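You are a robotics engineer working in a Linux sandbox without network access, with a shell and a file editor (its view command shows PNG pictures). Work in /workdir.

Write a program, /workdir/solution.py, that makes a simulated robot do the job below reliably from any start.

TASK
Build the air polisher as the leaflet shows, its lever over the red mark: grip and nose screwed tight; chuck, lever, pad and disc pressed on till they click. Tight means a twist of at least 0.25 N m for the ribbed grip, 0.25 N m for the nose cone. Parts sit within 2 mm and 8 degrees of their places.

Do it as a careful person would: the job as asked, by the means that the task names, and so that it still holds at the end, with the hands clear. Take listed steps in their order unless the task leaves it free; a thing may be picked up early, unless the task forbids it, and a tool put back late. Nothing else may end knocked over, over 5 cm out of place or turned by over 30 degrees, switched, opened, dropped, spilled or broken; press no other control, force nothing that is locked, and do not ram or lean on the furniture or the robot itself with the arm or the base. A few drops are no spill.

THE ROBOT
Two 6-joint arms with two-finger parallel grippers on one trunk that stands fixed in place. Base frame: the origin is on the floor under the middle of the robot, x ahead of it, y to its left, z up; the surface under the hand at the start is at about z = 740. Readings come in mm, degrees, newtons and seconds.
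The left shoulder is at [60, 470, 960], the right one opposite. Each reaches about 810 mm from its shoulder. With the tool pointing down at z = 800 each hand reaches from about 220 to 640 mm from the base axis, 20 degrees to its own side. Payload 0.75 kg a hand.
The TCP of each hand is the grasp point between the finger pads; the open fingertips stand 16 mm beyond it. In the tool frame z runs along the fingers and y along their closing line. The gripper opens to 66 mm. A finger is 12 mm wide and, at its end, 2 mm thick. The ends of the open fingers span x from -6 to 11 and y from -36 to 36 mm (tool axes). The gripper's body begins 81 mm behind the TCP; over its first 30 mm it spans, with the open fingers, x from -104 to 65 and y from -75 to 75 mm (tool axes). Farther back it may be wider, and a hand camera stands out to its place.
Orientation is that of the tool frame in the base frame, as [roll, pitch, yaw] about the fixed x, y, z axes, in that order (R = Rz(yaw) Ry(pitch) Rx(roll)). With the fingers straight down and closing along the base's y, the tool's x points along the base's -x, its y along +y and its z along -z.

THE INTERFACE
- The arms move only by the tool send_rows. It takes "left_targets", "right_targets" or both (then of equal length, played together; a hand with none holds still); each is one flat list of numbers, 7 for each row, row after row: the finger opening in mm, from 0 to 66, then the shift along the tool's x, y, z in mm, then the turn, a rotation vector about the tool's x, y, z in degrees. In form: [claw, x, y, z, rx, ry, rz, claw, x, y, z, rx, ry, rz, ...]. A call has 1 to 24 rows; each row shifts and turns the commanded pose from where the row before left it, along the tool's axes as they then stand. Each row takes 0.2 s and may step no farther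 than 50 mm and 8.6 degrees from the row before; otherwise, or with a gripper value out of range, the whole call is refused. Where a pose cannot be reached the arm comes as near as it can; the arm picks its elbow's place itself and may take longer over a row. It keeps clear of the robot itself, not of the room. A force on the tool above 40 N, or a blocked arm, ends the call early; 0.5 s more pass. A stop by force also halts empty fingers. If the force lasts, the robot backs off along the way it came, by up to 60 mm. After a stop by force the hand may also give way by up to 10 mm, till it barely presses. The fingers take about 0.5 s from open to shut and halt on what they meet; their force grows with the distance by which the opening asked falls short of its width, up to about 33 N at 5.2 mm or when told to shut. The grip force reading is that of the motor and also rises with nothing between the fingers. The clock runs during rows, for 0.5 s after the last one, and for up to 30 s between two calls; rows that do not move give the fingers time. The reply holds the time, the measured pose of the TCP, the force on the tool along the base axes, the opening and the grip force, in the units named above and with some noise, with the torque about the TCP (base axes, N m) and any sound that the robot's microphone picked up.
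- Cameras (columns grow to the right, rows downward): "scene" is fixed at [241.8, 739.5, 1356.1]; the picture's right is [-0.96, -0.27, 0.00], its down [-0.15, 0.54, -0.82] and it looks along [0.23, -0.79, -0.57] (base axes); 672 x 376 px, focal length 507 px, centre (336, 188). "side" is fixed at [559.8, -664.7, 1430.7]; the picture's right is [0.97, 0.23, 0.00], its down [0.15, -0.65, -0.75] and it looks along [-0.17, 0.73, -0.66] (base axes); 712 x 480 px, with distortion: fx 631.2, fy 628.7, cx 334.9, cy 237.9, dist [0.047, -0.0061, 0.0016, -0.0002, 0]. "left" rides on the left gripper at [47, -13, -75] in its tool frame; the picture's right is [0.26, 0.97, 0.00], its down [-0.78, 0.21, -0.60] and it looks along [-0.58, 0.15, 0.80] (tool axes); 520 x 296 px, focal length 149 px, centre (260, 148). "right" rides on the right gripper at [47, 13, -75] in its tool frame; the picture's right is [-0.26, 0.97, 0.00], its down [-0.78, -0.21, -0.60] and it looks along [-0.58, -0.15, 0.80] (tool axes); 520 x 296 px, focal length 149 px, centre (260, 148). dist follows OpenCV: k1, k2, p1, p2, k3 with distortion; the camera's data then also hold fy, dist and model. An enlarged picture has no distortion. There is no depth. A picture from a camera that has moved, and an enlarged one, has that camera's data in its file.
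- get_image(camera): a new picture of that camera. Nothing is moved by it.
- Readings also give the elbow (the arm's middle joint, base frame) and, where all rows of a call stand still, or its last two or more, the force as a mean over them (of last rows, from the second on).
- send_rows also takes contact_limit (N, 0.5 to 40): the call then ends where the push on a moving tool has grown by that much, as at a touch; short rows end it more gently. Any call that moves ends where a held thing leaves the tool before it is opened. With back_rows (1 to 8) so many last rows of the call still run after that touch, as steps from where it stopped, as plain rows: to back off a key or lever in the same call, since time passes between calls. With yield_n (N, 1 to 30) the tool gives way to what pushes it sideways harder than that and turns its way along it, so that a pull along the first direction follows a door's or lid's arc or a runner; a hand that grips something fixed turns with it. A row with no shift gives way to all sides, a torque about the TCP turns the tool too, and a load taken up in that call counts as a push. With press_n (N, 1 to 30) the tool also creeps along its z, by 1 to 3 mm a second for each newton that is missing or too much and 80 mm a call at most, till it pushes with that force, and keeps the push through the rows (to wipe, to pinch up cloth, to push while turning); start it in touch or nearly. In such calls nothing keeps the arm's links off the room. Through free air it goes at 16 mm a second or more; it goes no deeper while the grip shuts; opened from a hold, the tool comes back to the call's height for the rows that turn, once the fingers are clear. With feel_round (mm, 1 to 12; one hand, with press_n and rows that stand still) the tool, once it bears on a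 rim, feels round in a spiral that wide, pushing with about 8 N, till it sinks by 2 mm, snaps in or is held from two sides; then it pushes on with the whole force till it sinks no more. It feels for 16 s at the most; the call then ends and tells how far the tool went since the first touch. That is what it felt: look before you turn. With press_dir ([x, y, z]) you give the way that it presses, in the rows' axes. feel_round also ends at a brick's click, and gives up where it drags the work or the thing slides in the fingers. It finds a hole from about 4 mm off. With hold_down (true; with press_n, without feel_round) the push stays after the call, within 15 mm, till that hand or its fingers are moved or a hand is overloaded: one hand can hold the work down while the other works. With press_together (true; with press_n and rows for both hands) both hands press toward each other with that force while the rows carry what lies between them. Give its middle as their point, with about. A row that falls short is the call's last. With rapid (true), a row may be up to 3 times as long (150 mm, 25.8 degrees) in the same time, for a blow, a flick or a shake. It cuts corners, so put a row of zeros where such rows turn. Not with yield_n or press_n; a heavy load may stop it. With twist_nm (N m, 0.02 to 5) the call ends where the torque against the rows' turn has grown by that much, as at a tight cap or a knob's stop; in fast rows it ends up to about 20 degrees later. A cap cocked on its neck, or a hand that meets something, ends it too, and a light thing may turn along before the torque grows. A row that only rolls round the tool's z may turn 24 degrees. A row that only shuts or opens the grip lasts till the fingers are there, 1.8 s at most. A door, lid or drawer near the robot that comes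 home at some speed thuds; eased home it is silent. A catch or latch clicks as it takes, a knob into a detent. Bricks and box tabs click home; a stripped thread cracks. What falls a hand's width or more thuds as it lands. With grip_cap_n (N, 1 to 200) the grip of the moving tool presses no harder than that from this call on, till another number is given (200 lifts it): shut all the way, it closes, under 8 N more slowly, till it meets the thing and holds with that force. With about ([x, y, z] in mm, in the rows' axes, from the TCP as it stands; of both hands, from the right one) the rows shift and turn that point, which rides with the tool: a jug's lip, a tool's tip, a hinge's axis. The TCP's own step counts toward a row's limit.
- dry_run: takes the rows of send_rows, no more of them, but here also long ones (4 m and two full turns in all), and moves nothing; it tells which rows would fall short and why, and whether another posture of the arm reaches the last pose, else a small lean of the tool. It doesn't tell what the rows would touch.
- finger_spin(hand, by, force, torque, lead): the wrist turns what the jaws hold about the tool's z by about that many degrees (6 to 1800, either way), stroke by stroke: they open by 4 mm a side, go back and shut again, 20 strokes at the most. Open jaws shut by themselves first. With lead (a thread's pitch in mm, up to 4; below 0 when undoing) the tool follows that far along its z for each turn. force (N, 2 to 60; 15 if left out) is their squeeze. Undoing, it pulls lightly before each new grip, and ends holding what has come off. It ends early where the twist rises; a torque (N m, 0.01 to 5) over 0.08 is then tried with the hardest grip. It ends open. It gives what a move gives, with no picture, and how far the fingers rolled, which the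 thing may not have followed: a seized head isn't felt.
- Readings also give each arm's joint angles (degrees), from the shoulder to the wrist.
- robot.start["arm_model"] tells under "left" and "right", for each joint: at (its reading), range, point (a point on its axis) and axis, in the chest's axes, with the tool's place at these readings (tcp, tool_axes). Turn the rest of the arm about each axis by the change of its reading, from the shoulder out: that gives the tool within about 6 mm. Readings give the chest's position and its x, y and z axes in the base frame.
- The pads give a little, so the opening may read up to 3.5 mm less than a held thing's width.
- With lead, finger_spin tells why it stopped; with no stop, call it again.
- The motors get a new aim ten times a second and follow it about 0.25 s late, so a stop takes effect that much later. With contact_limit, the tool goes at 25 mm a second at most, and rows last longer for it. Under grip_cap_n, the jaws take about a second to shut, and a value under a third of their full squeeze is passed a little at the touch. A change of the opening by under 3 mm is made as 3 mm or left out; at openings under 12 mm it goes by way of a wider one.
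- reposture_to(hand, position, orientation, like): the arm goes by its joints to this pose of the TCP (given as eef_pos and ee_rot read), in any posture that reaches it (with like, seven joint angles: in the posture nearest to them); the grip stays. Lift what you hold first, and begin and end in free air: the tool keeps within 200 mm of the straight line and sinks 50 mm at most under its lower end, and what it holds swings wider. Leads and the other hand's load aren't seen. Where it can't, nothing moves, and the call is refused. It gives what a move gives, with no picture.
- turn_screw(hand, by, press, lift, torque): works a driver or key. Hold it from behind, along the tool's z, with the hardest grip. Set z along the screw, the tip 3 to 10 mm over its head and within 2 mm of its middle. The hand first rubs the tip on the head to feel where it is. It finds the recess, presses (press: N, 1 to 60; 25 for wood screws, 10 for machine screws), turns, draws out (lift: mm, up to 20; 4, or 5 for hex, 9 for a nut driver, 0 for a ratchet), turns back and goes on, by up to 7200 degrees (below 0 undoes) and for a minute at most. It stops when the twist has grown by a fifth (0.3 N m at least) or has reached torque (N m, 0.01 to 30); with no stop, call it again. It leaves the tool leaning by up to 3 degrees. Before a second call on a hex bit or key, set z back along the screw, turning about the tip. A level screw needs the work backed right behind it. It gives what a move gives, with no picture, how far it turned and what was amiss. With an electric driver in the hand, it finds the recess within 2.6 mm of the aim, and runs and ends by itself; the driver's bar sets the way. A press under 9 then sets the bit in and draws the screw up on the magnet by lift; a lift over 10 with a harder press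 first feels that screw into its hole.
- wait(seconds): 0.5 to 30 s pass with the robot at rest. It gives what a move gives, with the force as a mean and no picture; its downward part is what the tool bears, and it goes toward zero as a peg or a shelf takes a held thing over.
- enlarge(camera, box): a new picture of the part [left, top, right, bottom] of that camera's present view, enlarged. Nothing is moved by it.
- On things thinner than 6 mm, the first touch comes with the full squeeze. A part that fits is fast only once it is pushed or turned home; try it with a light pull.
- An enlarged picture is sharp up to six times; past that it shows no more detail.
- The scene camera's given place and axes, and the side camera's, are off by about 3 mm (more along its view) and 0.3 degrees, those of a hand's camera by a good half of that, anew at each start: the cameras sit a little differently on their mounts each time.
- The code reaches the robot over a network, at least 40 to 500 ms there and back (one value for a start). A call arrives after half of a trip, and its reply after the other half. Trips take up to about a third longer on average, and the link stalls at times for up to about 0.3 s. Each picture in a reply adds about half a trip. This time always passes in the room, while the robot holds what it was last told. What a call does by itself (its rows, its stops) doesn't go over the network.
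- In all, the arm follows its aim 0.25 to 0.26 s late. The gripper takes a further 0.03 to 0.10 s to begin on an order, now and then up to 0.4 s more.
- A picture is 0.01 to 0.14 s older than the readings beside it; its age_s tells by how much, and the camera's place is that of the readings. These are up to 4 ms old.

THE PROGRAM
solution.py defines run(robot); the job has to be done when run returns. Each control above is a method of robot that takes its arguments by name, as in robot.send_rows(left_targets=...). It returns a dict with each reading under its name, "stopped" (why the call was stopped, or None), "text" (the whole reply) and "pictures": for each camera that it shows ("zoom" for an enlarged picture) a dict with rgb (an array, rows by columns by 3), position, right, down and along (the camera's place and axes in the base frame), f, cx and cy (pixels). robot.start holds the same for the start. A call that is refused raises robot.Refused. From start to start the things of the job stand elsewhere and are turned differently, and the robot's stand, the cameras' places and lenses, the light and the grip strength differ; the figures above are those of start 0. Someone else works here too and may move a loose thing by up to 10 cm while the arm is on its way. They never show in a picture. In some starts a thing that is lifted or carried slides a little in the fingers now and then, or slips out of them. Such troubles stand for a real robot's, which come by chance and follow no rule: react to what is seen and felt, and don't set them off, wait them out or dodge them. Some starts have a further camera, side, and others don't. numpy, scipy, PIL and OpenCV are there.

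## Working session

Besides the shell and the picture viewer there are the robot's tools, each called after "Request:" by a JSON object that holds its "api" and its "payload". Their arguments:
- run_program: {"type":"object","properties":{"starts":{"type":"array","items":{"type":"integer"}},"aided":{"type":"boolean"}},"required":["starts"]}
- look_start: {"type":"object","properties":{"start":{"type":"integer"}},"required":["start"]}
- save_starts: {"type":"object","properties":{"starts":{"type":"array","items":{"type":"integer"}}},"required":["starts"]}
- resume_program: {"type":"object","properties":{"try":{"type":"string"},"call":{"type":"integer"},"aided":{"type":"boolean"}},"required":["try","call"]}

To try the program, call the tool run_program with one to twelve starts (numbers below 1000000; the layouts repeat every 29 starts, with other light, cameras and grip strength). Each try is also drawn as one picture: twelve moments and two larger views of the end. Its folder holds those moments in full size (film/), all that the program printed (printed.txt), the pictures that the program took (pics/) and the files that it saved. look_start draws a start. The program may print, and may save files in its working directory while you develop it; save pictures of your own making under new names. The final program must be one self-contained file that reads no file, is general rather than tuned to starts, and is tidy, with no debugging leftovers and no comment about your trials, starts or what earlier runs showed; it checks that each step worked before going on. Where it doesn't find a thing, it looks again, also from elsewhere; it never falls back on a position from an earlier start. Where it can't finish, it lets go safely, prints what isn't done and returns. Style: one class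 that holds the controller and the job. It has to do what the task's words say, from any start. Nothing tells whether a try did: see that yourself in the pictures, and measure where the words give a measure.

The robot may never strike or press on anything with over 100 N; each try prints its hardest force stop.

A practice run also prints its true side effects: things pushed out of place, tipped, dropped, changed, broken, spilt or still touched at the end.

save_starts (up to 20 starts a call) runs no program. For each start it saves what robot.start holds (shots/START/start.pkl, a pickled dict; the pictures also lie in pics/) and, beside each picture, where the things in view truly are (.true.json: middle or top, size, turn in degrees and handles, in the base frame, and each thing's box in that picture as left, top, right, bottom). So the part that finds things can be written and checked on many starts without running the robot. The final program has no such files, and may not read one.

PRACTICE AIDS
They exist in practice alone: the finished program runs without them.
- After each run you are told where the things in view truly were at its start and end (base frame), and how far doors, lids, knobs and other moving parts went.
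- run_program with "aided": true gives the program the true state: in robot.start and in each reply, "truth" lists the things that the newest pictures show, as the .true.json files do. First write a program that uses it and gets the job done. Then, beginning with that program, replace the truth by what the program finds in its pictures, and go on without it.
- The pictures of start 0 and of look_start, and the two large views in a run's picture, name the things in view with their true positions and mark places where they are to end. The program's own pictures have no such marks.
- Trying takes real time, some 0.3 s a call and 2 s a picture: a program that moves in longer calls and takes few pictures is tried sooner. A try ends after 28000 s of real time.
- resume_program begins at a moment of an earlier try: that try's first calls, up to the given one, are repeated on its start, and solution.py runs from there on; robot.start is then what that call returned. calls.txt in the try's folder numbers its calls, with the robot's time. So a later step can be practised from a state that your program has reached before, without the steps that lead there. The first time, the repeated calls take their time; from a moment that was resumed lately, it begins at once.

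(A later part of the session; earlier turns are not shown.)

```bash
cd /workdir; sed -n 1,430p src/g_robot.py
```

```text
# ---------------------------------------------------------------- controller and job

SIDES = {"left": 1, "right": -1}
SEEN = 0.25
FAINT = 0.16
AROUND = np.arange(0, 360, 6) * DEG
LEVEL = spread((40, 40, 0.3), (0.03, 0.03, 20))
PLAY = spread(0.5, 0.25)
BAND_TOP = np.array([0.13, 0.5, 0.5, 0.15, -0.15, 0.1]) * DEG
HALF_BAND = np.array([0.13, 0.83, 0.33, 0.12, 0.12, 0.15]) * DEG
LOAD_SHARE = np.array([0, 0.0125, 0, 0, 0, 0])
JITTER = np.array([0.05, 0.14, 0.22, 0.1, 0.2, 0.1]) * DEG
CREEP = np.array([0.06, 0.3, 0.25, 0.15, 0.2, 0.15]) * DEG
STIFFNESS = np.array([3.0, 4.5, 6.0, 3.0, 3.5, 3.0]) * 1000 / DEG
LEAST_BEND = 14 * DEG
TRIES = 14
TWIST = 0.42
PITCH = 1.5
DRAG_DRIFT = np.array([0.01, 0.15, 0.08, 0.05, 0.05, 0.02, 0.01, 0.08, 0.03, 0.01, 0.01, 0.01, 0, 0, 0]) * DEG


class Polisher:
    """Keeps track of arms and parts, steers the arms, and builds the polisher. A step that does not work raises RuntimeError."""

    def __init__(self, robot):
        self.robot, self.reply, self.chance = robot, robot.start, np.random.default_rng(0)
        self.cov, self.tracked, self.things = np.zeros((0, 0)), [], {}
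        self.clicked, self.tried, self.sightings = False, [], []
        self.arms = {hand: self.make_arm(hand) for hand in SIDES}

    # ------------------------------------------------------------ what is known, and how well

    def make_arm(self, hand):
        start = self.robot.start
        chain, read = chain_of(start, hand), read_pose(start, hand)
        mount = inverse(read) @ picture_pose(start["pictures"][hand])
        base = frame("base", np.eye(4))
        tool = frame("tool", read, base)
        arm = SimpleNamespace(
            hand=hand, side=SIDES[hand], chain=chain, base=base, tool=tool, camera=frame("camera", mount, tool), mount=mount,
            lens={key: start["pictures"][hand][key] for key in ("f", "cx", "cy")}, size=start["pictures"][hand]["rgb"].shape[1::-1],
            fingers=[frame("finger", np.eye(4), tool, finger_body(side)) for side in (-1, 1)],
            palm=frame("palm", np.eye(4), tool, HAND), shoulder=chain.points[1],
            angles=chain.angles, offsets=np.zeros(6), play=np.eye(4), slot=None, width=OPEN, claw=OPEN, aim=read,
            held=None, hold=None)
        self.forget_lags(arm)
        self.doubt(arm, np.eye(6) * (2 * DEG) ** 2)
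        self.doubt(base, spread(2.0, 0.1, pose(arm.shoulder)))
        self.doubt(tool, PLAY)
        self.doubt(arm.camera, spread(1.8, 0.2))
        self.tracked += [base, arm.camera]
        self.note(arm, read, start)
        return arm

    def doubt(self, thing, cov):
        """Replaces what is known about how far a thing may be off."""
        if thing.slot is None:
            thing.slot = slice(len(self.cov), len(self.cov) + 6)
            self.cov = np.pad(self.cov, (0, 6))
        self.cov[thing.slot] = self.cov[:, thing.slot] = 0
        self.cov[thing.slot, thing.slot] = cov

    def loosen(self, thing, cov):
        self.cov[thing.slot, thing.slot] += cov

    def add(self, name, kind, local, parent, cov):
        thing = self.things[name] = frame(name, local, parent, SHAPES[kind])
        thing.kind = kind
        self.tracked.append(thing)
        self.doubt(thing, cov)
        return thing

    def hand_over(self, thing, parent, cov, place=None):
        """Makes a thing part of another from now on."""
        place = world(thing) if place is None else place
        thing.parent, thing.local = parent, place if parent is None else inverse(world(parent)) @ place
        self.doubt(thing, cov)

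    def note(self, arm, read, reply=None):
        """Takes in a reading. The play between reading and truth is forgotten as the joints move."""
        rough = arm.angles if reply is None else np.array(reply[arm.hand + "_joint angles"])[JOINTS] * DEG
        angles = backward(arm.chain, read, rough)[0]
        keep, slot = np.exp(-np.abs(angles - arm.angles).sum() / (40 * DEG)), arm.tool.slot
        self.cov[slot] *= keep
        self.cov[:, slot] *= keep
        self.cov[slot, slot] += (1 - keep ** 2) * PLAY
        arm.angles, arm.play = angles, step_of(keep * twist_between(np.eye(4), arm.play))
        arm.tool.local = forward(arm.chain, angles + arm.offsets)[0] @ arm.play
        if reply is not None:
            arm.width = reply[arm.hand + "_grip_width"]
            for finger, side in zip(arm.fingers, (-1, 1)):
                finger.local = pose((0, side * arm.width / 2, 0))

    def linkage(self, free):
        """How the free frames' twists follow from all unknowns."""
        link = np.zeros((len(free), 6, len(self.cov)))
        for rows, thing in zip(link, free):
            rows[:, thing.slot] = np.eye(6)
            for arm in self.arms.values():
                if thing is arm.tool:
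                    rows[:, arm.slot] = forward(arm.chain, arm.angles + arm.offsets)[1]
        return link.reshape(-1, len(self.cov))

    def absorb(self, free, priors, link, posterior):
        """Passes the outcome of a fit on to all unknowns."""
        prior = link @ self.cov @ link.T
        gain = np.linalg.solve(prior, link @ self.cov).T
        change = gain @ np.concatenate([twist_between(first, thing.local) for first, thing in zip(priors, free)])
        self.cov -= gain @ (prior - posterior) @ gain.T
        self.cov = (self.cov + self.cov.T) / 2
        for thing in self.tracked:
            if not among(thing, free):
                nudge([thing], change[thing.slot])
        for arm in self.arms.values():
            arm.offsets = arm.offsets + change[arm.slot]
            rigid = forward(arm.chain, arm.angles + arm.offsets)[0]
            if not among(arm.tool, free):
                arm.tool.local = rigid @ arm.play @ step_of(change[arm.tool.slot])
            arm.play = inverse(rigid) @ arm.tool.local

    def memory(self):
        return (self.cov.copy(), [(thing, thing.parent, thing.local) for thing in self.tracked],
                [(arm, arm.offsets, arm.play, arm.tool.local) for arm in self.arms.values()])

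    def recall(self, memory):
        self.cov = memory[0].copy()
        for thing, parent, local in memory[1]:
            thing.parent, thing.local = parent, local
        for arm, offsets, play, local in memory[2]:
            arm.offsets, arm.play, arm.tool.local = offsets, play, local

    def known(self, but=None):
        return [thing for thing in self.things.values() if thing is not but and not thing.lost]

    def standing_on(self, base, but=None):
        return [thing for thing in self.things.values() if among(base, lineage(thing)) and thing is not but]

    def stack(self, but=None):
        return self.standing_on(self.things["fixture"], but)

    def floor_at(self, points):
        """The height of the table, or of the board or the fixture's plate that lies there."""
        heights = TABLE
        for name, half, top in (("left board", (105, 100), 0), ("right board", (105, 100), 0), ("fixture", (44, 50), 8)):
            place = world(self.things[name])
            heights = np.maximum(heights, (place[2, 3] + top) * (abs(carry(inverse(place), points)[..., :2]) < half).all(axis=-1))
        return heights

    # ------------------------------------------------------------ looking

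    def call(self, control, **arguments):
        try:
            reply = getattr(self.robot, control)(**arguments)
        except self.robot.Refused as refusal:
            raise RuntimeError(f"{control} was refused: {refusal}") from refusal
        heard = " ".join(line for line in reply["text"].split("\n") if line.startswith("heard"))
        self.clicked = (self.clicked or "snap" in heard or "click" in heard) and "pop" not in heard
        return reply

    def look(self, arm, point, span):
        """A view from a hand's camera, enlarged till it is about span mm high around a point."""
        local = carry(inverse(world(arm.camera)), point)
        depth, size = max(local[2], 20), np.array(arm.size, float)
        half = size / 2 / np.clip(size[1] * depth ** 2 / (arm.lens["f"] * span * np.hypot(depth, local[1])), 1.05, 6)
        centre = np.clip(local[:2] / depth * arm.lens["f"] + (arm.lens["cx"], arm.lens["cy"]), half, size - half)
        box = np.clip(np.concatenate([centre - half, centre + half]), 0, np.tile(size, 2))
        picture = self.call("enlarge", camera=arm.hand, box=box.round(2).tolist())["pictures"]["zoom"]
        self.note(arm, picture_pose(picture) @ inverse(arm.mount))
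        return view_of(picture, arm.camera)

    def both_look(self, arm, point, span):
        return [self.look(eye, point, span) for eye in (arm, self.other(arm))]

    def hands_in(self, view):
        return [each for arm in self.arms.values() for each in arm.fingers + [arm.palm] * (view.camera is not arm.camera)]

    def covers(self, view):
        return self.hands_in(view) + self.known()

    def fit(self, view, things, seek=True, covers=None, begin=None):
        """Fits things to a view and gives how well they agree with it; where they are not seen, nothing is changed.

        With begin, the fit sets out from that pose of the first thing, however far it is from what was known.
        """
        covers = self.covers(view) if covers is None else covers
        samples = visible_edges(view, things, covers)
        if count_of(samples) < 12:
            return 0.0
        free = []
        for each in lineage(view.camera) + [each for sample in samples for each in lineage(sample.thing)]:
            if each.slot is not None and not among(each, free):
                free.append(each)
        link, priors = self.linkage(free), [thing.local for thing in free]
        prior = link @ self.cov @ link.T
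        if begin is not None:
            things[0].local = begin
        if seek:
            search(samples, free, prior)
        else:
            refine(samples, free, priors, prior, (4, 3, 2, 1.5))
        samples = visible_edges(view, [sample.thing for sample in samples], covers)
        posterior = refine(samples, free, priors, prior, (1.5, 1, 1))
        score = agreement(samples).mean() if count_of(samples) >= 12 else 0.0
        if score >= SEEN:
            self.absorb(free, priors, link, posterior)
        else:
            for thing, first in zip(free, priors):
                thing.local = first
        return score

    def weigh(self, views, things, seek=True, handicap=0.0):
        """Fits things to the views in turn. Gives the best and the least view's agreement, that of all edges, and what is then known."""
        score = max([self.fit(view, things, seek) for view in views])
        each = [agreement(visible_edges(view, things, self.covers(view))) for view in views]
        edges = np.concatenate(each)
        return SimpleNamespace(score=score, mean=edges.sum() / (len(edges) + 1), evidence=(edges - 0.15 - handicap).sum(),
                               least=min((seen.sum() + 3) / (len(seen) + 10) for seen in each), count=len(edges),
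                               memory=self.memory())

    def adopt(self, outcomes):
        best = max(outcomes, key=lambda outcome: (outcome.score >= SEEN, outcome.least > FAINT, outcome.evidence))
        self.recall(best.memory)
        return best

    def refit(self, views, things, loose, wide, good):
        """Fits things to views, in either order; where they agree less than well, tries whether a frame is off by far more."""
        before, outcomes = self.memory(), []
        for widen in (0, 1):
            for order in [views, views[::-1]][:len(views)]:
                self.recall(before)
                self.loosen(loose, wide * widen)
                outcomes.append(self.weigh(order, things, handicap=0.04 * widen))
            if max(outcome.mean for outcome in outcomes) >= good:
                break
        return self.adopt(outcomes).score

    def pick_guess(self, views, root, guesses, cov, seek=False):
        """Fits a thing, with all that stands on it, from the guessed pose that the views bear out best."""
        before, outcomes = self.memory(), []
        for guess in guesses:
            self.recall(before)
            self.hand_over(root, root.parent, cov, guess)
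            outcomes.append(self.weigh(views, self.standing_on(root), seek))
        return self.adopt(outcomes)

    def locate(self, view, root, centre, radius, yaws=AROUND):
        """Looks for a thing, with all that stands on it, anywhere within a radius."""
        before = self.memory()
        guesses = scan([view], root, self.standing_on(root), centre, radius, yaws)
        found = self.pick_guess([view], root, guesses, LEVEL).score >= SEEN
        if not found:
            self.recall(before)
        return found

    def find(self, arm, root, span, radius, yaws=AROUND):
        """Locates a thing from where the hand is, else from other sides. Gives the view, and what was known before it."""
        centre = world(root)[:3, 3]
        for swerve in (None, 0, 30, -30):
            if swerve is not None:
                self.watch(arm, centre + UP * 150, 150, swerve * DEG)
            view, before = self.look(arm, centre - (radius / 5, 0, 0), span), self.memory()
            if self.locate(view, root, centre, radius, yaws):
                return view, before
        raise RuntimeError(f"the {root.name} is not to be seen")

    def calibrate(self, arm):
        """Finds how the camera sits on its mount, from the fingers in its picture."""
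        edges = [frame("finger", np.eye(4), finger, finger_edges(side)) for finger, side in zip(arm.fingers, (-1, 1))]
        self.fit(self.look(arm, carry(world(arm.tool), (-12, 0, -5)), 90), edges, covers=[])

    def survey(self):
        """Finds the two boards and the fixture between them, and how the arms stand to each other."""
        self.things, (left, right) = {}, self.arms.values()
        for arm in (left, right):
            self.park(arm)
            self.calibrate(arm)
            board = self.add(arm.hand + " board", "board", pose((450, arm.side * 190, TABLE + BOARD_TOP)), None, LEVEL)
            for name, (kind, x, y, z, yaw) in BOARDS[arm.hand].items():
                self.add(name, kind, pose((x, y, z), yaw=yaw * DEG), board, spread((0.6, 0.6, 0.15), (0.2, 0.2, 1)))
            self.find(arm, board, 400, 150)
        centre = np.mean([self.things[hand + " board"].local[:3, 3] for hand in SIDES], axis=0) + (30, 0, -BOARD_TOP)
        fixture = self.add("fixture", "fixture", pose(centre), None, LEVEL)
        for arm in (left, right):
            self.watch(arm, centre + UP * 90, 150)
        view, _ = self.find(left, fixture, 260, 120)
        ends = [redness(view, carry(world(fixture), (x, 0, 8))) for x in (-37, 37)]
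        if ends[1] > ends[0]:
            self.pick_guess([view], fixture, [world(fixture) @ pose(yaw=np.pi)], LEVEL)
        view, before = self.find(right, fixture, 220, 70, yaw_of(world(fixture)) + np.arange(-16, 17, 4) * DEG)
        seen = inverse(world(view.camera)) @ world(fixture)
        self.recall(before)
        if self.fit(view, [fixture], seek=False, begin=world(view.camera) @ seen) < SEEN:
            raise RuntimeError("the two hands do not agree on where the fixture is")
        for view in self.both_look(left, world(fixture)[:3, 3], 200):
            self.fit(view, self.known())
        return True

    # ------------------------------------------------------------ moving

    def take_reply(self, reply):
        self.reply = reply
        for arm in self.arms.values():
            self.note(arm, read_pose(reply, arm.hand), reply)
        return reply

    def send(self, arm, aims, **options):
        """Plays commanded poses, one a row; the rows are rounded as the robot rounds them."""
        rows = []
        for aim in aims:
            twist = twist_between(arm.aim, aim)
            pieces = int(max(np.linalg.norm(twist[:3]) / 48, np.linalg.norm(twist[3:]) / (8.4 * DEG))) + 1
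            for left in range(pieces, 0, -1):
                twist = twist_between(arm.aim, between(arm.aim, aim, 1 / left))
                shift, angle = twist[:3].round(1), (twist[3:] / DEG).round(2)
                arm.aim = arm.aim @ pose(shift, turn(angle * DEG))
                rows.append([float(arm.claw), *shift.tolist(), *angle.tolist()])
        for first in range(0, len(rows), 24):
            self.take_reply(self.call("send_rows", **{arm.hand + "_targets": sum(rows[first:first + 24], [])}, **options))
            if self.reply["stopped"]:
                for each in self.arms.values():
                    each.aim = read_pose(self.reply, each.hand)
                raise RuntimeError(self.reply["stopped"])
            if "out of reach" in self.reply["text"]:
                self.restate(arm)
                raise RuntimeError(f"the {arm.hand} arm cannot go that way")
        return self.reply

    def restate(self, arm):
        """Commands the present pose outright, since rows that fall short leave the command unknown."""
        arm.aim = self.aim_at(arm, arm.angles, 0)
        angles = Rotation.from_matrix(arm.aim[:3, :3]).as_euler("xyz", degrees=True)
        self.take_reply(self.call("reposture_to", hand=arm.hand, position=arm.aim[:3, 3].tolist(), orientation=angles.tolist(),
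                                  like=self.reply[arm.hand + "_joint angles"]))

    def angles_for(self, arm, target, near=None):
        """The joint readings at which the tool truly has a pose."""
        near = arm.angles if near is None else near
        angles, miss = backward(arm.chain, inverse(arm.base.local) @ target @ inverse(arm.play), near + arm.offsets)
        return angles - arm.offsets, miss

    def lag_model(self, arm, angles, ways):
        """By how much each joint trails its command, as a usual value and as rows that weigh arm.drag.

        Friction holds a joint within a band; one that moves is at the band's edge (way 1 or -1).
        arm.drag holds how middle and half width of the bands differ from the usual, and the small
        turn by which the motors' aim falls short of the command.
        """
        half = HALF_BAND + LOAD_SHARE * angles
        short = np.linalg.inv(forward(arm.chain, angles)[1])[:, 3:]
        return BAND_TOP + (ways - 1) * half, np.hstack([np.eye(6), np.eye(6) * ways, short])

    def lags(self, arm, angles, ways):
        usual, rows = self.lag_model(arm, angles, ways)
        return usual + rows @ arm.drag

    def aim_at(self, arm, angles, ways):
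        return forward(arm.chain, angles + self.lags(arm, angles, ways))[0]

    def forget_lags(self, arm):
        arm.drag, arm.drag_cov = np.zeros(15), np.diag((3 * DRAG_DRIFT) ** 2)

    def forget_turn(self, arm):
        arm.drag[12:] = arm.drag_cov[12:] = arm.drag_cov[:, 12:] = 0
        arm.drag_cov[12:, 12:] = np.eye(3) * (0.22 * DEG) ** 2

    def learn_lags(self, arm, before, ways):
        """Kalman update of the friction bands after a move through free air."""
        lag, moved = backward(arm.chain, arm.aim, arm.angles)[0] - arm.angles, arm.angles - before
        low, high = self.lags(arm, arm.angles, -1), self.lags(arm, arm.angles, 1)
        ways = np.where(lag > high, 1, np.where(lag < low, -1, np.where(moved * ways > CREEP, ways, 0)))
        usual, rows = self.lag_model(arm, arm.angles, ways)
        noise = np.diag((JITTER + (ways == 0) * HALF_BAND * (3, 10, 3, 0.6, 0.6, 0.6)) ** 2)
        arm.drag_cov += np.diag(DRAG_DRIFT ** 2) * (0.02 + min(1, np.abs(moved).max()))
        gain = arm.drag_cov @ rows.T @ np.linalg.inv(rows @ arm.drag_cov @ rows.T + noise)
        arm.drag += gain @ (lag - usual - rows @ arm.drag)
        arm.drag_cov -= gain @ rows @ arm.drag_cov
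        arm.drag_cov = (arm.drag_cov + arm.drag_cov.T) / 2
        arm.drag[6:12] = np.maximum(arm.drag[6:12], -0.7 * HALF_BAND)

    def follow(self, arm, path, slack=12.0, free=True, **options):
        """Moves through joint angles, one set a row; each command leads by its joint's friction, built up by slack mm a row."""
        before, ways, aims = arm.angles, np.zeros(6), []
        self.forget_turn(arm)
        for angles, ahead in zip([before, *path], path):
            ways = np.where(np.abs(ahead - angles) * len(path) > 0.05 * DEG, np.sign(ahead - angles), ways)
            aims = aims or ramp(arm.aim, self.aim_at(arm, before, ways), slack)
            aims.append(self.aim_at(arm, ahead, ways))
        self.send(arm, aims, **options)
        if free:
            self.learn_lags(arm, before, ways)

    def trace(self, arm, poses, **options):
        path = [arm.angles]
        for place in poses:
            angles, miss = self.angles_for(arm, place, path[-1])
            if miss > 3 or angles[4] < min(LEAST_BEND - 5 * DEG, arm.angles[4] - DEG):
                raise RuntimeError(f"a place is out of the {arm.hand} arm's reach")
            path.append(angles)
        self.follow(arm, path[1:], **options)

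    def glide(self, arm, target, pace=25.0, **options):
        """Moves the tool straight to a true pose, easing in and out; pace is in mm a row."""
        start = world(arm.tool)
        twist = twist_between(start, target)
        count = int(1.5 * max(np.linalg.norm(twist[:3]) / pace, np.linalg.norm(twist[3:]) / (6 * DEG))) + 2
        self.trace(arm, [between(start, target, share) for share in eased(count)], **options)

    def slope(self, arm, point):
        """How a point of the tool moves for a turn of each joint."""
        jacobian = forward(arm.chain, arm.angles + arm.offsets)[1]
        return world(arm.tool)[:3, :3] @ (jacobian[:3] + np.cross(jacobian[3:].T, point).T)

    def slant(self, arm, point):
        """The line along which the shoulder, whose friction is least sure, lifts a point by 1 mm."""
        line = self.slope(arm, point)[:, 1]
        return line / line[2]

    def steer(self, arm, point, goal, pace=2.0, free=True, **options):
        """Takes a point of the tool a short way to a goal by shifts alone, since every turn shakes the wrist.

        Each row is the shift that does best on a sample of the friction bands that are thought possible.
        """
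        before, slope = arm.angles, self.slope(arm, point)
        weights = np.eye(3) + np.outer(UP, UP * 0.35 - self.slant(arm, point))
        lead = np.linalg.inv(forward(arm.chain, before)[1])[:, :3] @ arm.aim[:3, :3].T
        lag = backward(arm.chain, arm.aim, before)[0] - before
        drags = arm.drag + self.chance.standard_normal((32, 15)) @ np.linalg.cholesky(arm.drag_cov + 1e-10 * np.eye(15)).T
        low, high = (usual + drags @ rows.T for usual, rows in (self.lag_model(arm, before, way) for way in (-1, 1)))
        low, high = np.minimum(low, lag), np.maximum(high, lag)
        gap, moved, shift, aims = goal - carry(world(arm.tool), point), np.zeros((32, 6)), np.zeros(3), []
```

```bash
cd /workdir; sed -n 430,850p src/g_robot.py
```

```text
        gap, moved, shift, aims = goal - carry(world(arm.tool), point), np.zeros((32, 6)), np.zeros(3), []
        count = int(np.linalg.norm(gap) / pace) + 1
        for row in range(count):
            last, rough = shift, self.chance.normal(0, 0.25, (32, 3)) @ lead.T
            for width, stretch in ((2 + pace, 0), (1.5, 9), (1.5, 0), (0.5, 0), (0.2, 0)):
                trials = self.chance.normal(0, width, (200, 3)) + self.chance.normal(0, stretch, (200, 1)) * unit(slope[:, 1])
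                shifts = shift + trials * (np.arange(200) > 0)[:, None]
                commands = (lag + shifts @ lead.T)[:, None] + rough
                outcomes = np.clip(moved, commands - high, commands - low)
                misses = (outcomes @ slope.T - gap * (row + 1) / count) @ weights
                misses[..., 2] *= 1 + 0.7 * (misses[..., 2] < 0)
                best = np.argmin((misses ** 2).sum(axis=2).mean(axis=1) + 0.002 * ((shifts - last) ** 2).sum(axis=1))
                shift = shifts[best]
            moved = outcomes[best]
            aims.append(shifted(arm.aim, shift))
        self.send(arm, aims, **options)
        if free:
            self.learn_lags(arm, before, np.sign(arm.angles - before))

    def settle(self, arm, point, goal, tolerance, depth=1.0, tries=8, free=True):
        """Steers till a point of the tool is near its goal, sideways and in depth. Gives the gap that is left."""
        aim = goal
        for attempt in range(tries + 1):
            gap = goal - carry(world(arm.tool), point)
            side = np.linalg.norm(gap - gap[2] * self.slant(arm, point))
            good = side < tolerance * (1 + attempt / 8) and abs(gap[2]) < depth * (1 + attempt / 16)
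            if free and attempt >= 2 and np.linalg.norm(gap + aim - goal) > 9:
                raise RuntimeError(f"something holds the {arm.hand} hand back")
            if good or attempt == tries:
                return np.linalg.norm(gap)
            aim = goal + 5 * self.slant(arm, point) * (gap[2] > depth and attempt < tries - 2)
            self.steer(arm, point, aim, free=free)

    def lower(self, arm, point, goal, near=0.7):
        """Steers a point of the tool down to a goal in short stages. Gives up where something bears it."""
        owed = 0.0
        while owed < 6:
            height = carry(world(arm.tool), point)[2] - goal[2]
            if height < near:
                return True
            wanted = min(height + 0.5, 9 - owed)
            self.steer(arm, point, goal + UP * (height - wanted), free=False)
            made = height - carry(world(arm.tool), point)[2] + goal[2]
            owed = max(0.0, owed * (0.4 if made > 1.5 else 1) + wanted - made)
        return False

    def grip(self, arm, claw, squeeze=None):
        arm.claw = claw
        self.send(arm, [arm.aim], grip_cap_n=squeeze or 200)

    def rest(self, arm):
        """Sets the command so that no joint pushes or creeps."""
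        self.forget_turn(arm)
        self.send(arm, ramp(arm.aim, self.aim_at(arm, arm.angles, 0), 5.0))

    def other(self, arm):
        return self.arms["left" if arm.hand == "right" else "right"]

    def bearing(self, arm, point):
        return np.arctan2(*(point - arm.shoulder)[1::-1])

    def posture(self, arm, place):
        """The joint readings for a pose, with the wrist bent its usual way; None where it is out of reach."""
        wrist = carry(place, WRIST) - arm.shoulder
        if np.linalg.norm(wrist) > REACH + 0.5:
            return None
        angles, miss = self.angles_for(arm, place, np.array([-np.arctan2(wrist[1], wrist[0]), 25 * DEG, 95 * DEG, 0, 40 * DEG, 0]))
        if wrap(angles[4]) < 0:
            angles, miss = self.angles_for(arm, place, angles * (1, 1, 1, 1, -1, 1) + (0, 0, 0, np.pi, 0, np.pi))
        angles[3:] = wrap(angles[3:])
        low, high = arm.chain.limits.T
        usual = angles[4] > LEAST_BEND and abs(angles[3]) < 115 * DEG
        return angles if miss < 0.5 and usual and (low + 3 * DEG < angles).all() and (angles < high - 3 * DEG).all() else None

    def strain(self, arm, place):
        """How awkward a pose is for an arm; infinite where it is out of reach."""
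        angles = self.posture(arm, place)
        if angles is None:
            return np.inf
        limits = np.exp(1 - np.abs(angles - arm.chain.limits.T).min() / (4 * DEG))
        return (np.exp((np.linalg.norm(carry(place, WRIST) - arm.shoulder) - 585) / 10) + (0.25 / np.sin(angles[4])) ** 2
                + (angles[3] / (60 * DEG)) ** 2 + (angles[5] / (90 * DEG)) ** 2 + 4 * limits)

    def ceiling(self, start, end, radius):
        """The height of the tallest thing that stands near the way between two poses."""
        held = [arm.held for arm in self.arms.values()]
        return max([TABLE + 40] + [top_of(thing) for thing in self.known() if not among(thing, held)
                                   and distance_to(middle(thing)[:2], start[:2, 3], end[:2, 3]) < radius])

    def underside(self, arm, place):
        """The lowest height of a hand and its load at a pose."""
        load = [] if arm.held is None else [carry(arm.held.local, arm.held.form.skin)]
        return carry(place, np.concatenate([hand_points(arm.width), *load]))[:, 2].min()

    def raised(self, arm, place, height):
        """A pose lifted till hand and load are over a height, and drawn in as far as the arm's reach asks."""
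        place = shifted(place, UP * max(0, height - self.underside(arm, place)))
        wrist = carry(place, WRIST) - arm.shoulder
        beyond = np.hypot(*wrist[:2]) - np.sqrt(max(REACH ** 2 - wrist[2] ** 2, 0))
        return shifted(place, -max(0, beyond) * unit(wrist * (1, 1, 0)))

    def sweep(self, arm, target, height):
        """Moves to a far pose joint by joint, with hand and load over a height."""
        first, last = arm.angles, self.posture(arm, target)
        if last is None:
            raise RuntimeError(f"a place is out of the {arm.hand} arm's reach")
        span = max(np.linalg.norm(target[:3, 3] - world(arm.tool)[:3, 3]) / 30, np.abs(last - first).max() / (6 * DEG))
        poses = [arm.base.local @ forward(arm.chain, first + share * (last - first) + arm.offsets)[0] @ arm.play
                 for share in eased(int(1.5 * span) + 2)]
        self.trace(arm, [self.raised(arm, place, height) for place in poses])

    def travel(self, arm, target, height=0.0):
        """Moves to a pose over everything that stands on the table, and over a given height."""
        start = world(arm.tool)
        height = max(height, self.ceiling(start, target, 130) + 18)
        if self.underside(arm, start) < height - 3:
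            self.glide(arm, self.raised(arm, start, height))
        self.sweep(arm, self.raised(arm, target, height), height - 4)
        if self.underside(arm, target) < height:
            self.glide(arm, self.raised(arm, target, 0))

    def stand_by(self, arm, target):
        arm.claw = OPEN
        if difference(world(arm.tool), target, 14, 8) > 1:
            self.travel(arm, target)

    def park(self, arm, beyond=0.0):
        """Takes a free hand back to its own side, and well beyond a given y."""
        out = np.clip(arm.side * beyond, 0, 300)
        self.stand_by(arm, pose((300 + out / 4, arm.side * (210 + out), 980), leaning(-arm.side * 10 * DEG, 25 * DEG)))

    def watch(self, arm, point, back=135, swerve=0.0):
        """Sets a free hand where its camera sees a point."""
        azimuth = self.bearing(arm, point) + swerve
        for lean in (28, 14, 0, -14):
            target = self.raised(arm, pose(point - back * heading(azimuth) + UP * 75, leaning(azimuth, lean * DEG)), TABLE + 118)
            target = self.raised(arm, target, self.ceiling(target, target, 110) + 12)
            if self.posture(arm, target) is not None:
                break
        self.stand_by(arm, target)

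    def watch_beside(self, arm, point, back, azimuth):
        """The same, well off the azimuth from which the other hand works."""
        apart = arm.side * (azimuth - self.bearing(arm, point))
        self.watch(arm, point, back, -arm.side * np.clip(85 * DEG - apart, 0, 35 * DEG))

    def draw_back(self, arm):
        """Opens the jaws a little, takes them up and back from what was between them, and opens them wide."""
        self.grip(arm, min(OPEN, max(arm.claw, arm.width + 16 * (arm.claw == 0))))
        self.glide(arm, self.raised(arm, shifted(world(arm.tool), UP * 28 - 22 * heading(azimuth_of(world(arm.tool)))), 0), pace=8)
        self.grip(arm, OPEN)

    # ------------------------------------------------------------ finding a part that has strayed

    def echo(self, views, part):
        """How well the views bear a part out when it is slid on by its length, as print and long edges would."""
        place, scores = part.local, []
        for way in (-1, 1):
            part.local = place @ pose(UP * way * size_of(part.form))
            edges = np.concatenate([agreement(visible_edges(view, [part], self.covers(view))) for view in views])
            scores.append(edges.sum() / (len(edges) + 10))
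        part.local = place
        return max(scores)

    def suspects(self, arm, part, spot, lift):
        """Poses in which a part may be lying near a spot, lift mm over the floor, by the edges that nothing else accounts for."""
        views, found, picked = self.both_look(arm, spot, 260), [], []
        for view in views:
            self.refit([view], self.known(), view.camera.parent, spread(4, 1), 0.3)
        for view in views:
            blank_out(view, self.known(), [each for each in self.covers(view) if not each.name.endswith("board")], spot[2])
        before = self.memory()
        for rest in resting_poses(part.form, STEPS[part.name].flat, part.kind in EVEN):
            for guess in scan(views, part, [part], spot, 125, AROUND, 5, shifted(rest, UP * lift), self.floor_at):
                part.local = guess
                self.doubt(part, level_spread(part, 3, 7))
                outcome = self.weigh(views, [part], seek=False)
                merit = outcome.mean * min(1, outcome.count / 80) - self.echo(views, part)
                found.append((merit - np.linalg.norm(middle(part) - spot) / 2000, part.local))
                self.recall(before)
        for _, guess in sorted(found, key=lambda pair: -pair[0]):
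            if sum(np.linalg.norm(carry(guess - each, middle_of(part.form))) < 25 for each in picked) < 3:
                picked.append(guess)
        return picked[:7]

    def inspect(self, arm, part, guesses):
        """Fits a lost part to close views of both hands, from guesses that lie near each other."""
        centres = [carry(guess, middle_of(part.form)) for guess in guesses]
        views = self.both_look(arm, np.mean(centres, axis=0), 45 + size_of(part.form) + np.ptp(centres, axis=0).max())
        for view in views:
            blank_out(view, self.known(), self.hands_in(view), TABLE)
        part.local, before = guesses[0], self.memory()
        outcomes = [self.pick_guess(views, part, guesses, level_spread(part, 4, (9, 9, 7)), seek=True)]
        for order in (views[::-1], views) if outcomes[0].score >= SEEN else ():
            guess = world(part)
            self.recall(before)
            outcomes.append(self.pick_guess(order, part, [guess], level_spread(part, 7, 14), seek=True))
        outcome = self.adopt(outcomes)
        if outcome.least > FAINT and (STEPS[part.name].keyed or part.kind == "rotor"):
            outcome = self.see_spin(views, part, spread(1.5, (3, 3, 10)))
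        echo = max(0, self.echo(views, part) - 0.1)
        outcome.mean, outcome.evidence = outcome.mean - echo, outcome.evidence - echo * outcome.count
        return outcome

    def see_spin(self, views, part, cov):
        """Fits a part from all the turns about its axis that look much alike."""
        angles = (0, np.pi)[:1 + (part.kind == "lever")] if STEPS[part.name].flat else AROUND[::3]
        return self.pick_guess(views, part, [world(part) @ pose(yaw=angle) for angle in angles], cov)

    def seek(self, part):
        """Finds a part that has been moved or has fallen: from several sides, farther out, and last by faint signs.

        A place where it has been seen twice already, without being got hold of, is passed over.
        """
        last, self.sightings = world(part), self.sightings or [middle(part)]
        latest, first = (place * (1, 1, 0) + UP * (TABLE + 8) for place in (middle(part), self.sightings[0]))
        falls = [shifted(last, -UP * drop) for drop in np.arange(0, skin_of(part)[:, 2].min() - TABLE + 5, 8)][::-1]
        ring = [first + 150 * heading(angle) for angle in AROUND[::10] + self.chance.uniform(0, np.pi)]
        spots = [latest, first, first, *sorted(ring, key=lambda spot: np.linalg.norm(spot - (480, 0, TABLE))), latest, first, first]
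        self.hand_over(part, None, LEVEL)
        for index, (spot, (swerve, lift)) in enumerate(zip(spots, cycle([(0, 0), (30, BOARD_TOP), (-30, 8)]))):
            arm = self.arms["left" if spot[1] > 0 else "right"]
            self.park(self.other(arm))
            self.watch(arm, spot + UP * 100, self.chance.uniform(80, 120), swerve * 30 * DEG)
            self.watch(self.other(arm), spot + UP * 100, self.chance.uniform(200, 240))
            groups = [[guess] for guess in self.suspects(arm, part, spot, lift * (index % 9 < 3))]
            before, outcomes = self.memory(), []
            for guesses in groups + [falls[k:k + 5] for k in range(0, len(falls) * (index % 9 < 3), 5)]:
                outcome = self.inspect(arm, part, guesses)
                missed = sum(np.linalg.norm(middle(part) - place) < 12 for place in self.sightings[1:])
                if outcome.mean > SEEN + 0.08 * (index < 9) and outcome.least > FAINT and outcome.count > 60 and missed < 2:
                    outcomes.append(outcome)
                self.recall(before)
            if outcomes:
                self.adopt(outcomes)
                self.sightings.append(middle(part))
                part.lost, part.strayed = False, True
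                return self.park(self.other(arm))
        part.local, self.sightings = last, self.sightings[:1]
        raise RuntimeError(f"the {part.name} is not to be seen")

    def follow_board(self, arm, part):
        """Makes sure of the board that a missing part should stand on. Tells whether the part has moved with it."""
        board = lineage(part)[-1]
        if board.kind != "board":
            return False
        self.watch(arm, world(board)[:3, 3] + UP * 130, 110)
        view = self.look(arm, world(board)[:3, 3], 320)
        if self.refit([view], self.standing_on(board, part), board, spread((5, 5, 0), (0, 0, 3)), 0.3) < SEEN:
            self.locate(view, board, world(board)[:3, 3], 120)
        return self.see_part(arm, part, 130)

    # ------------------------------------------------------------ taking a part

    def seat_of(self, plan):
        return world(self.things[plan.base]) @ plan.seat

    def upright(self, hold, grasp):
        """How a held part is to be turned when it is put in."""
        seat = self.seat_of(hold)
        if not hold.keyed:
            return pose(yaw=self.bearing(hold.arm, seat[:3, 3]) - azimuth_of(grasp))
        return pose(yaw=yaw_of(seat) + np.pi * (hold.name.startswith("vane") and grasp[0, 2] < 0))

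    def seat_strain(self, hold, grasp=None):
        grasp = hold.grasp if grasp is None else grasp
        return self.strain(hold.arm, shifted(self.upright(hold, grasp), self.seat_of(hold)[:3, 3]) @ grasp)

    def off_floor(self, holds, place):
        """Those holds that come from above at a part's pose, each made so shallow that the fingertips spare the floor."""
        for hold in holds:
            axes, point = place[:3, :3] @ hold.grasp[:3, :3], carry(place, hold.held_at)
            if axes[2, 2] > -0.63 or abs(axes[2, 1]) > 0.55:
                continue
            floor = max(self.floor_at(point + axes[:, 1] * side * (hold.opening / 2 + 4)) for side in (-1, 0, 1))
            tips = point[2] + ((CORNERS - hold.spot) @ axes[2]).min() - abs(axes[2, 1]) * hold.opening / 2
            spot = hold.spot - axes[2] * (1, 0, 1) * max(0, floor + np.clip(point[2] - floor - 3.2, -0.7, 1.5) - tips)
            turned = np.hypot(*(axes[:2, 1] - heading(self.bearing(hold.arm, point) + np.pi / 2)[:2]))
            across = min(0, hold.arm.side * point[1]) / 70
            cost = hold.cost + across ** 2 + (axes[2, 1] / 0.15) ** 2 + turned ** 2 / 2
            if spot[2] < 14.6 and abs(spot[0] - 3.2) < 4:
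                yield hold_of(hold, hold.grasp[:3, :3], cost=cost + max(0, spot[2] - 12.5), spot=spot)

    def meeting(self, hold, grasp):
        """How the other hand can take a part from a spare hold, with the place where they meet; None if it cannot."""
        giver, taker = hold.arm, self.other(hold.arm)
        hand = carry(grasp, np.unique(np.concatenate([hand_points(hold.width), hand_points(hold.opening)]), axis=0))
        hand = hand[np.linalg.norm(hand[:, :2], axis=1) < 170]
        places = [pose((330, giver.side * y, 1030), yaw=yaw * DEG) for y, yaw in product((-30, 50), range(0, 360, 15))]
        places = [(place, self.strain(giver, place @ grasp)) for place in places]
        takes = [take for take in usual_holds(STEPS[hold.name], taker) if take.room == ROOMS[0] and take.grasp[2, 2] > -0.87]
        takes = [(take, cost + np.exp(2 - gap / 2)) for take in takes
                 if (shut := hand_gap(carry(inverse(take.grasp), hand), take.width)) > 1 and (cost := self.seat_strain(take)) < 20
                 and (gap := min(shut, clearance(take.grasp, take.opening, hand))) > 1]
        pairs = [SimpleNamespace(**{**vars(take), "place": place, "cost": take.cost + first + second + (turned / 0.7) ** 2})
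                 for (place, first), (take, second) in product(places, takes)
                 if abs(turned := wrap(azimuth_of(place @ take.grasp) - self.bearing(taker, place[:3, 3]))) < 70 * DEG]
        return cheapest(pairs, lambda pair: self.strain(taker, pair.place @ pair.grasp))

    def choose_hold(self, plan):
        """The arm and the hold that suit both ends of a part's way best; else one from which to pass it on, or to move it."""
        part = self.things[plan.name]
        place, centre, mounted = world(part), middle(part), among(part, self.stack())
        points = np.concatenate([skin_of(thing) for thing in self.known(part)])
        points = points[(np.linalg.norm(points[:, :2] - centre[:2], axis=1) < 200) & (points[:, 2] > self.floor_at(centre) + 2)]
        points = np.vstack([points[:0] if mounted else points, centre - UP * 100])

        def risk(hold):
            tool = place @ hold.grasp
            cost = self.strain(hold.arm, tool)
            if cost == np.inf or self.posture(hold.arm, self.raised(hold.arm, tool, top_of(part) + 70)) is None:
                return np.inf
            gap = clearance(tool, hold.opening, points)
            cost += sum(10 * np.exp(-difference(tried, tool, 15, 25) ** 2) for tried in self.tried)
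            return cost + np.exp(2 - gap / 2) if gap > -2 else np.inf

        def rank(source):
            holds = [hold for arm in self.arms.values() for hold in self.off_floor(source(plan, arm, place), place)
                     if hand_gap(carry(inverse(hold.grasp), part.form.skin), hold.opening if hold.askew else hold.width + 6) > 1]
            return sorted(((cost, hold) for hold in holds if (cost := hold.cost + risk(hold)) < np.inf), key=lambda pair: pair[0])

        holds = [hold for arm in self.arms.values() for hold in self.off_floor(usual_holds(plan, arm), place)]
        best = cheapest(holds, lambda hold: cost + 2 * self.seat_strain(hold) if (cost := risk(hold)) < np.inf else cost)
        ranked = rank(spare_holds) if best is None or best.cost > 40 else []
        for cost, hold in ranked[:30]:
            if (best is None or cost < best.cost - 20) and self.meeting(hold, hold.grasp):
                return hold
        best = best or next((hold for _, hold in ranked or rank(askew_holds)), None)
        if best is None:
            raise RuntimeError(f"the {plan.name} is out of reach")
        return best

    def see_part(self, arm, part, span):
        """Looks at a part that stands by itself, with what is around it."""
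        view = self.look(arm, middle(part), span)
        if part.parent is not None:
            self.fit(view, self.standing_on(lineage(part)[-1], part))
        return self.refit([view], [part], part, level_spread(part, (4, 4, 0.5), (1, 1, 5)), 0.3) >= SEEN

    def reach_for(self, plan):
        """Brings an open hand over a part, and follows the part if it has been moved."""
        part = self.things[plan.name]
        part.lost = part.lost or part.parent is None
        for _ in range(4):
            if part.lost:
                self.seek(part)
            hold, known = self.choose_hold(plan), world(part)
            arm, other = hold.arm, self.other(hold.arm)
            if hold.passing or hold.askew or arm.side * known[1, 3] < 70 or np.linalg.norm((world(other.tool) - known)[:2, 3]) < 120:
                self.park(other, known[1, 3])
            arm.claw = OPEN
            self.tried.append(known @ hold.grasp)
            self.travel(arm, self.raised(arm, known @ hold.grasp, top_of(part) + 24))
            if not among(part, self.stack()):
                self.loosen(lineage(part)[-1], level_spread(lineage(part)[-1], (1, 1, 0), (0, 0, 0.5)))
            self.loosen(part, level_spread(part, (1.5, 1.5, 0), (0.3, 0.3, 2)))
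            part.lost = not (self.see_part(arm, part, 150) or self.follow_board(arm, part))
            if not part.lost and np.linalg.norm((world(arm.tool) - world(part) @ hold.grasp)[:2, 3]) < 20:
                return hold
        raise RuntimeError(f"the {plan.name} is not where it was seen")

    def grips(self, hold):
        soft = hold.squeeze and hold.width > 20
        return max(0.7, hold.width - (10 if soft else 5)) < hold.arm.width < hold.width + 2

    def close_on(self, hold):
        """Takes a part in the jaws."""
        arm, part = hold.arm, self.things[hold.name]
        arm.claw, narrow = hold.opening, hold.room < ROOMS[0]
        self.glide(arm, self.raised(arm, shifted(world(part) @ hold.grasp, UP * (9 + 12 * narrow)), 0))
        if not self.see_part(arm, part, 40 + size_of(part.form) * 0.8):
            raise RuntimeError(f"the {hold.name} is not where it was seen")
        if narrow:
            self.settle(arm, hold.spot, carry(world(part), hold.held_at) + UP * 14, 1.0, 2.0)
        self.settle(arm, hold.spot, carry(world(part), hold.held_at) + UP * 3, 1.0, 2.0)
        if self.settle(arm, hold.spot, carry(world(part), hold.held_at), 0.5, 0.9, tries=4 if hold.passing else 8) > 4:
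            raise RuntimeError(f"the jaws do not get round the {hold.name}")
        self.grip(arm, 0.0, hold.squeeze)
        if hold.askew or not self.grips(hold):
            raise RuntimeError(f"the {hold.name} is not well in the jaws")

    def take_up(self, hold):
        """Makes the part in the jaws ride with the hand."""
        arm, part = hold.arm, self.things[hold.name]
        local = inverse(world(arm.tool)) @ world(part)
        axes = turn(np.cross(local[:3, :3] @ np.rint(hold.grasp[:3, 1]), (0, 1, 0)) * hold.flat) @ local[:3, :3]
        part.parent, part.local = arm.tool, pose(carry(local, hold.held_at) * (1, 0, 1) - axes @ hold.held_at, axes)
        arm.held, arm.hold = part, hold
        self.doubt(part, self.slide(arm, (1, 0.3, 1), (1, 2.5, 1)))

    def slide(self, arm, shift, angle):
        """A covariance of the held part's pose, along the tool's axes and about the pads."""
        return spread(shift, angle, inverse(arm.held.local) @ pose(arm.hold.spot))

    def see_held(self, arm, views):
        """Fits the held part, which may have slid in the jaws."""
        self.loosen(arm.held, self.slide(arm, (0.2, 0.05, 0.2), (0.15, 0.5, 0.15)))
        if self.refit(views, [arm.held], arm.held, self.slide(arm, (5, 0.3, 5), (1, 8, 1)), 0.42) < SEEN:
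            raise RuntimeError(f"the {arm.held.name} is not to be seen in the jaws")
        if arm.held.strayed and arm.hold.keyed and len(views) > 1:
            arm.held.strayed = self.see_spin(views, arm.held, spread(0.5, (1, 1, 8))).least < SEEN

    def fetch(self, plan):
        hold = self.reach_for(plan)
        arm, mounted = hold.arm, among(self.things[plan.name], self.stack())
        self.close_on(hold)
        self.take_up(hold)
        self.sightings = []
        if not mounted:
            self.steer(arm, hold.spot, carry(world(arm.tool), hold.spot) + UP * 18, free=False)
        return arm

    def pass_on(self, giver):
        """Sets a part upright in the air, for the other hand to take it as it should be held."""
        part, taker = giver.held, self.other(giver)
        self.park(taker)
        self.see_held(giver, [self.look(giver, middle(part), 40 + size_of(part.form))])
        hold, local = self.meeting(giver.hold, inverse(part.local)), part.local
        if hold is None:
            self.put_down(giver)
            raise RuntimeError(f"the {part.name} cannot be passed on")
```

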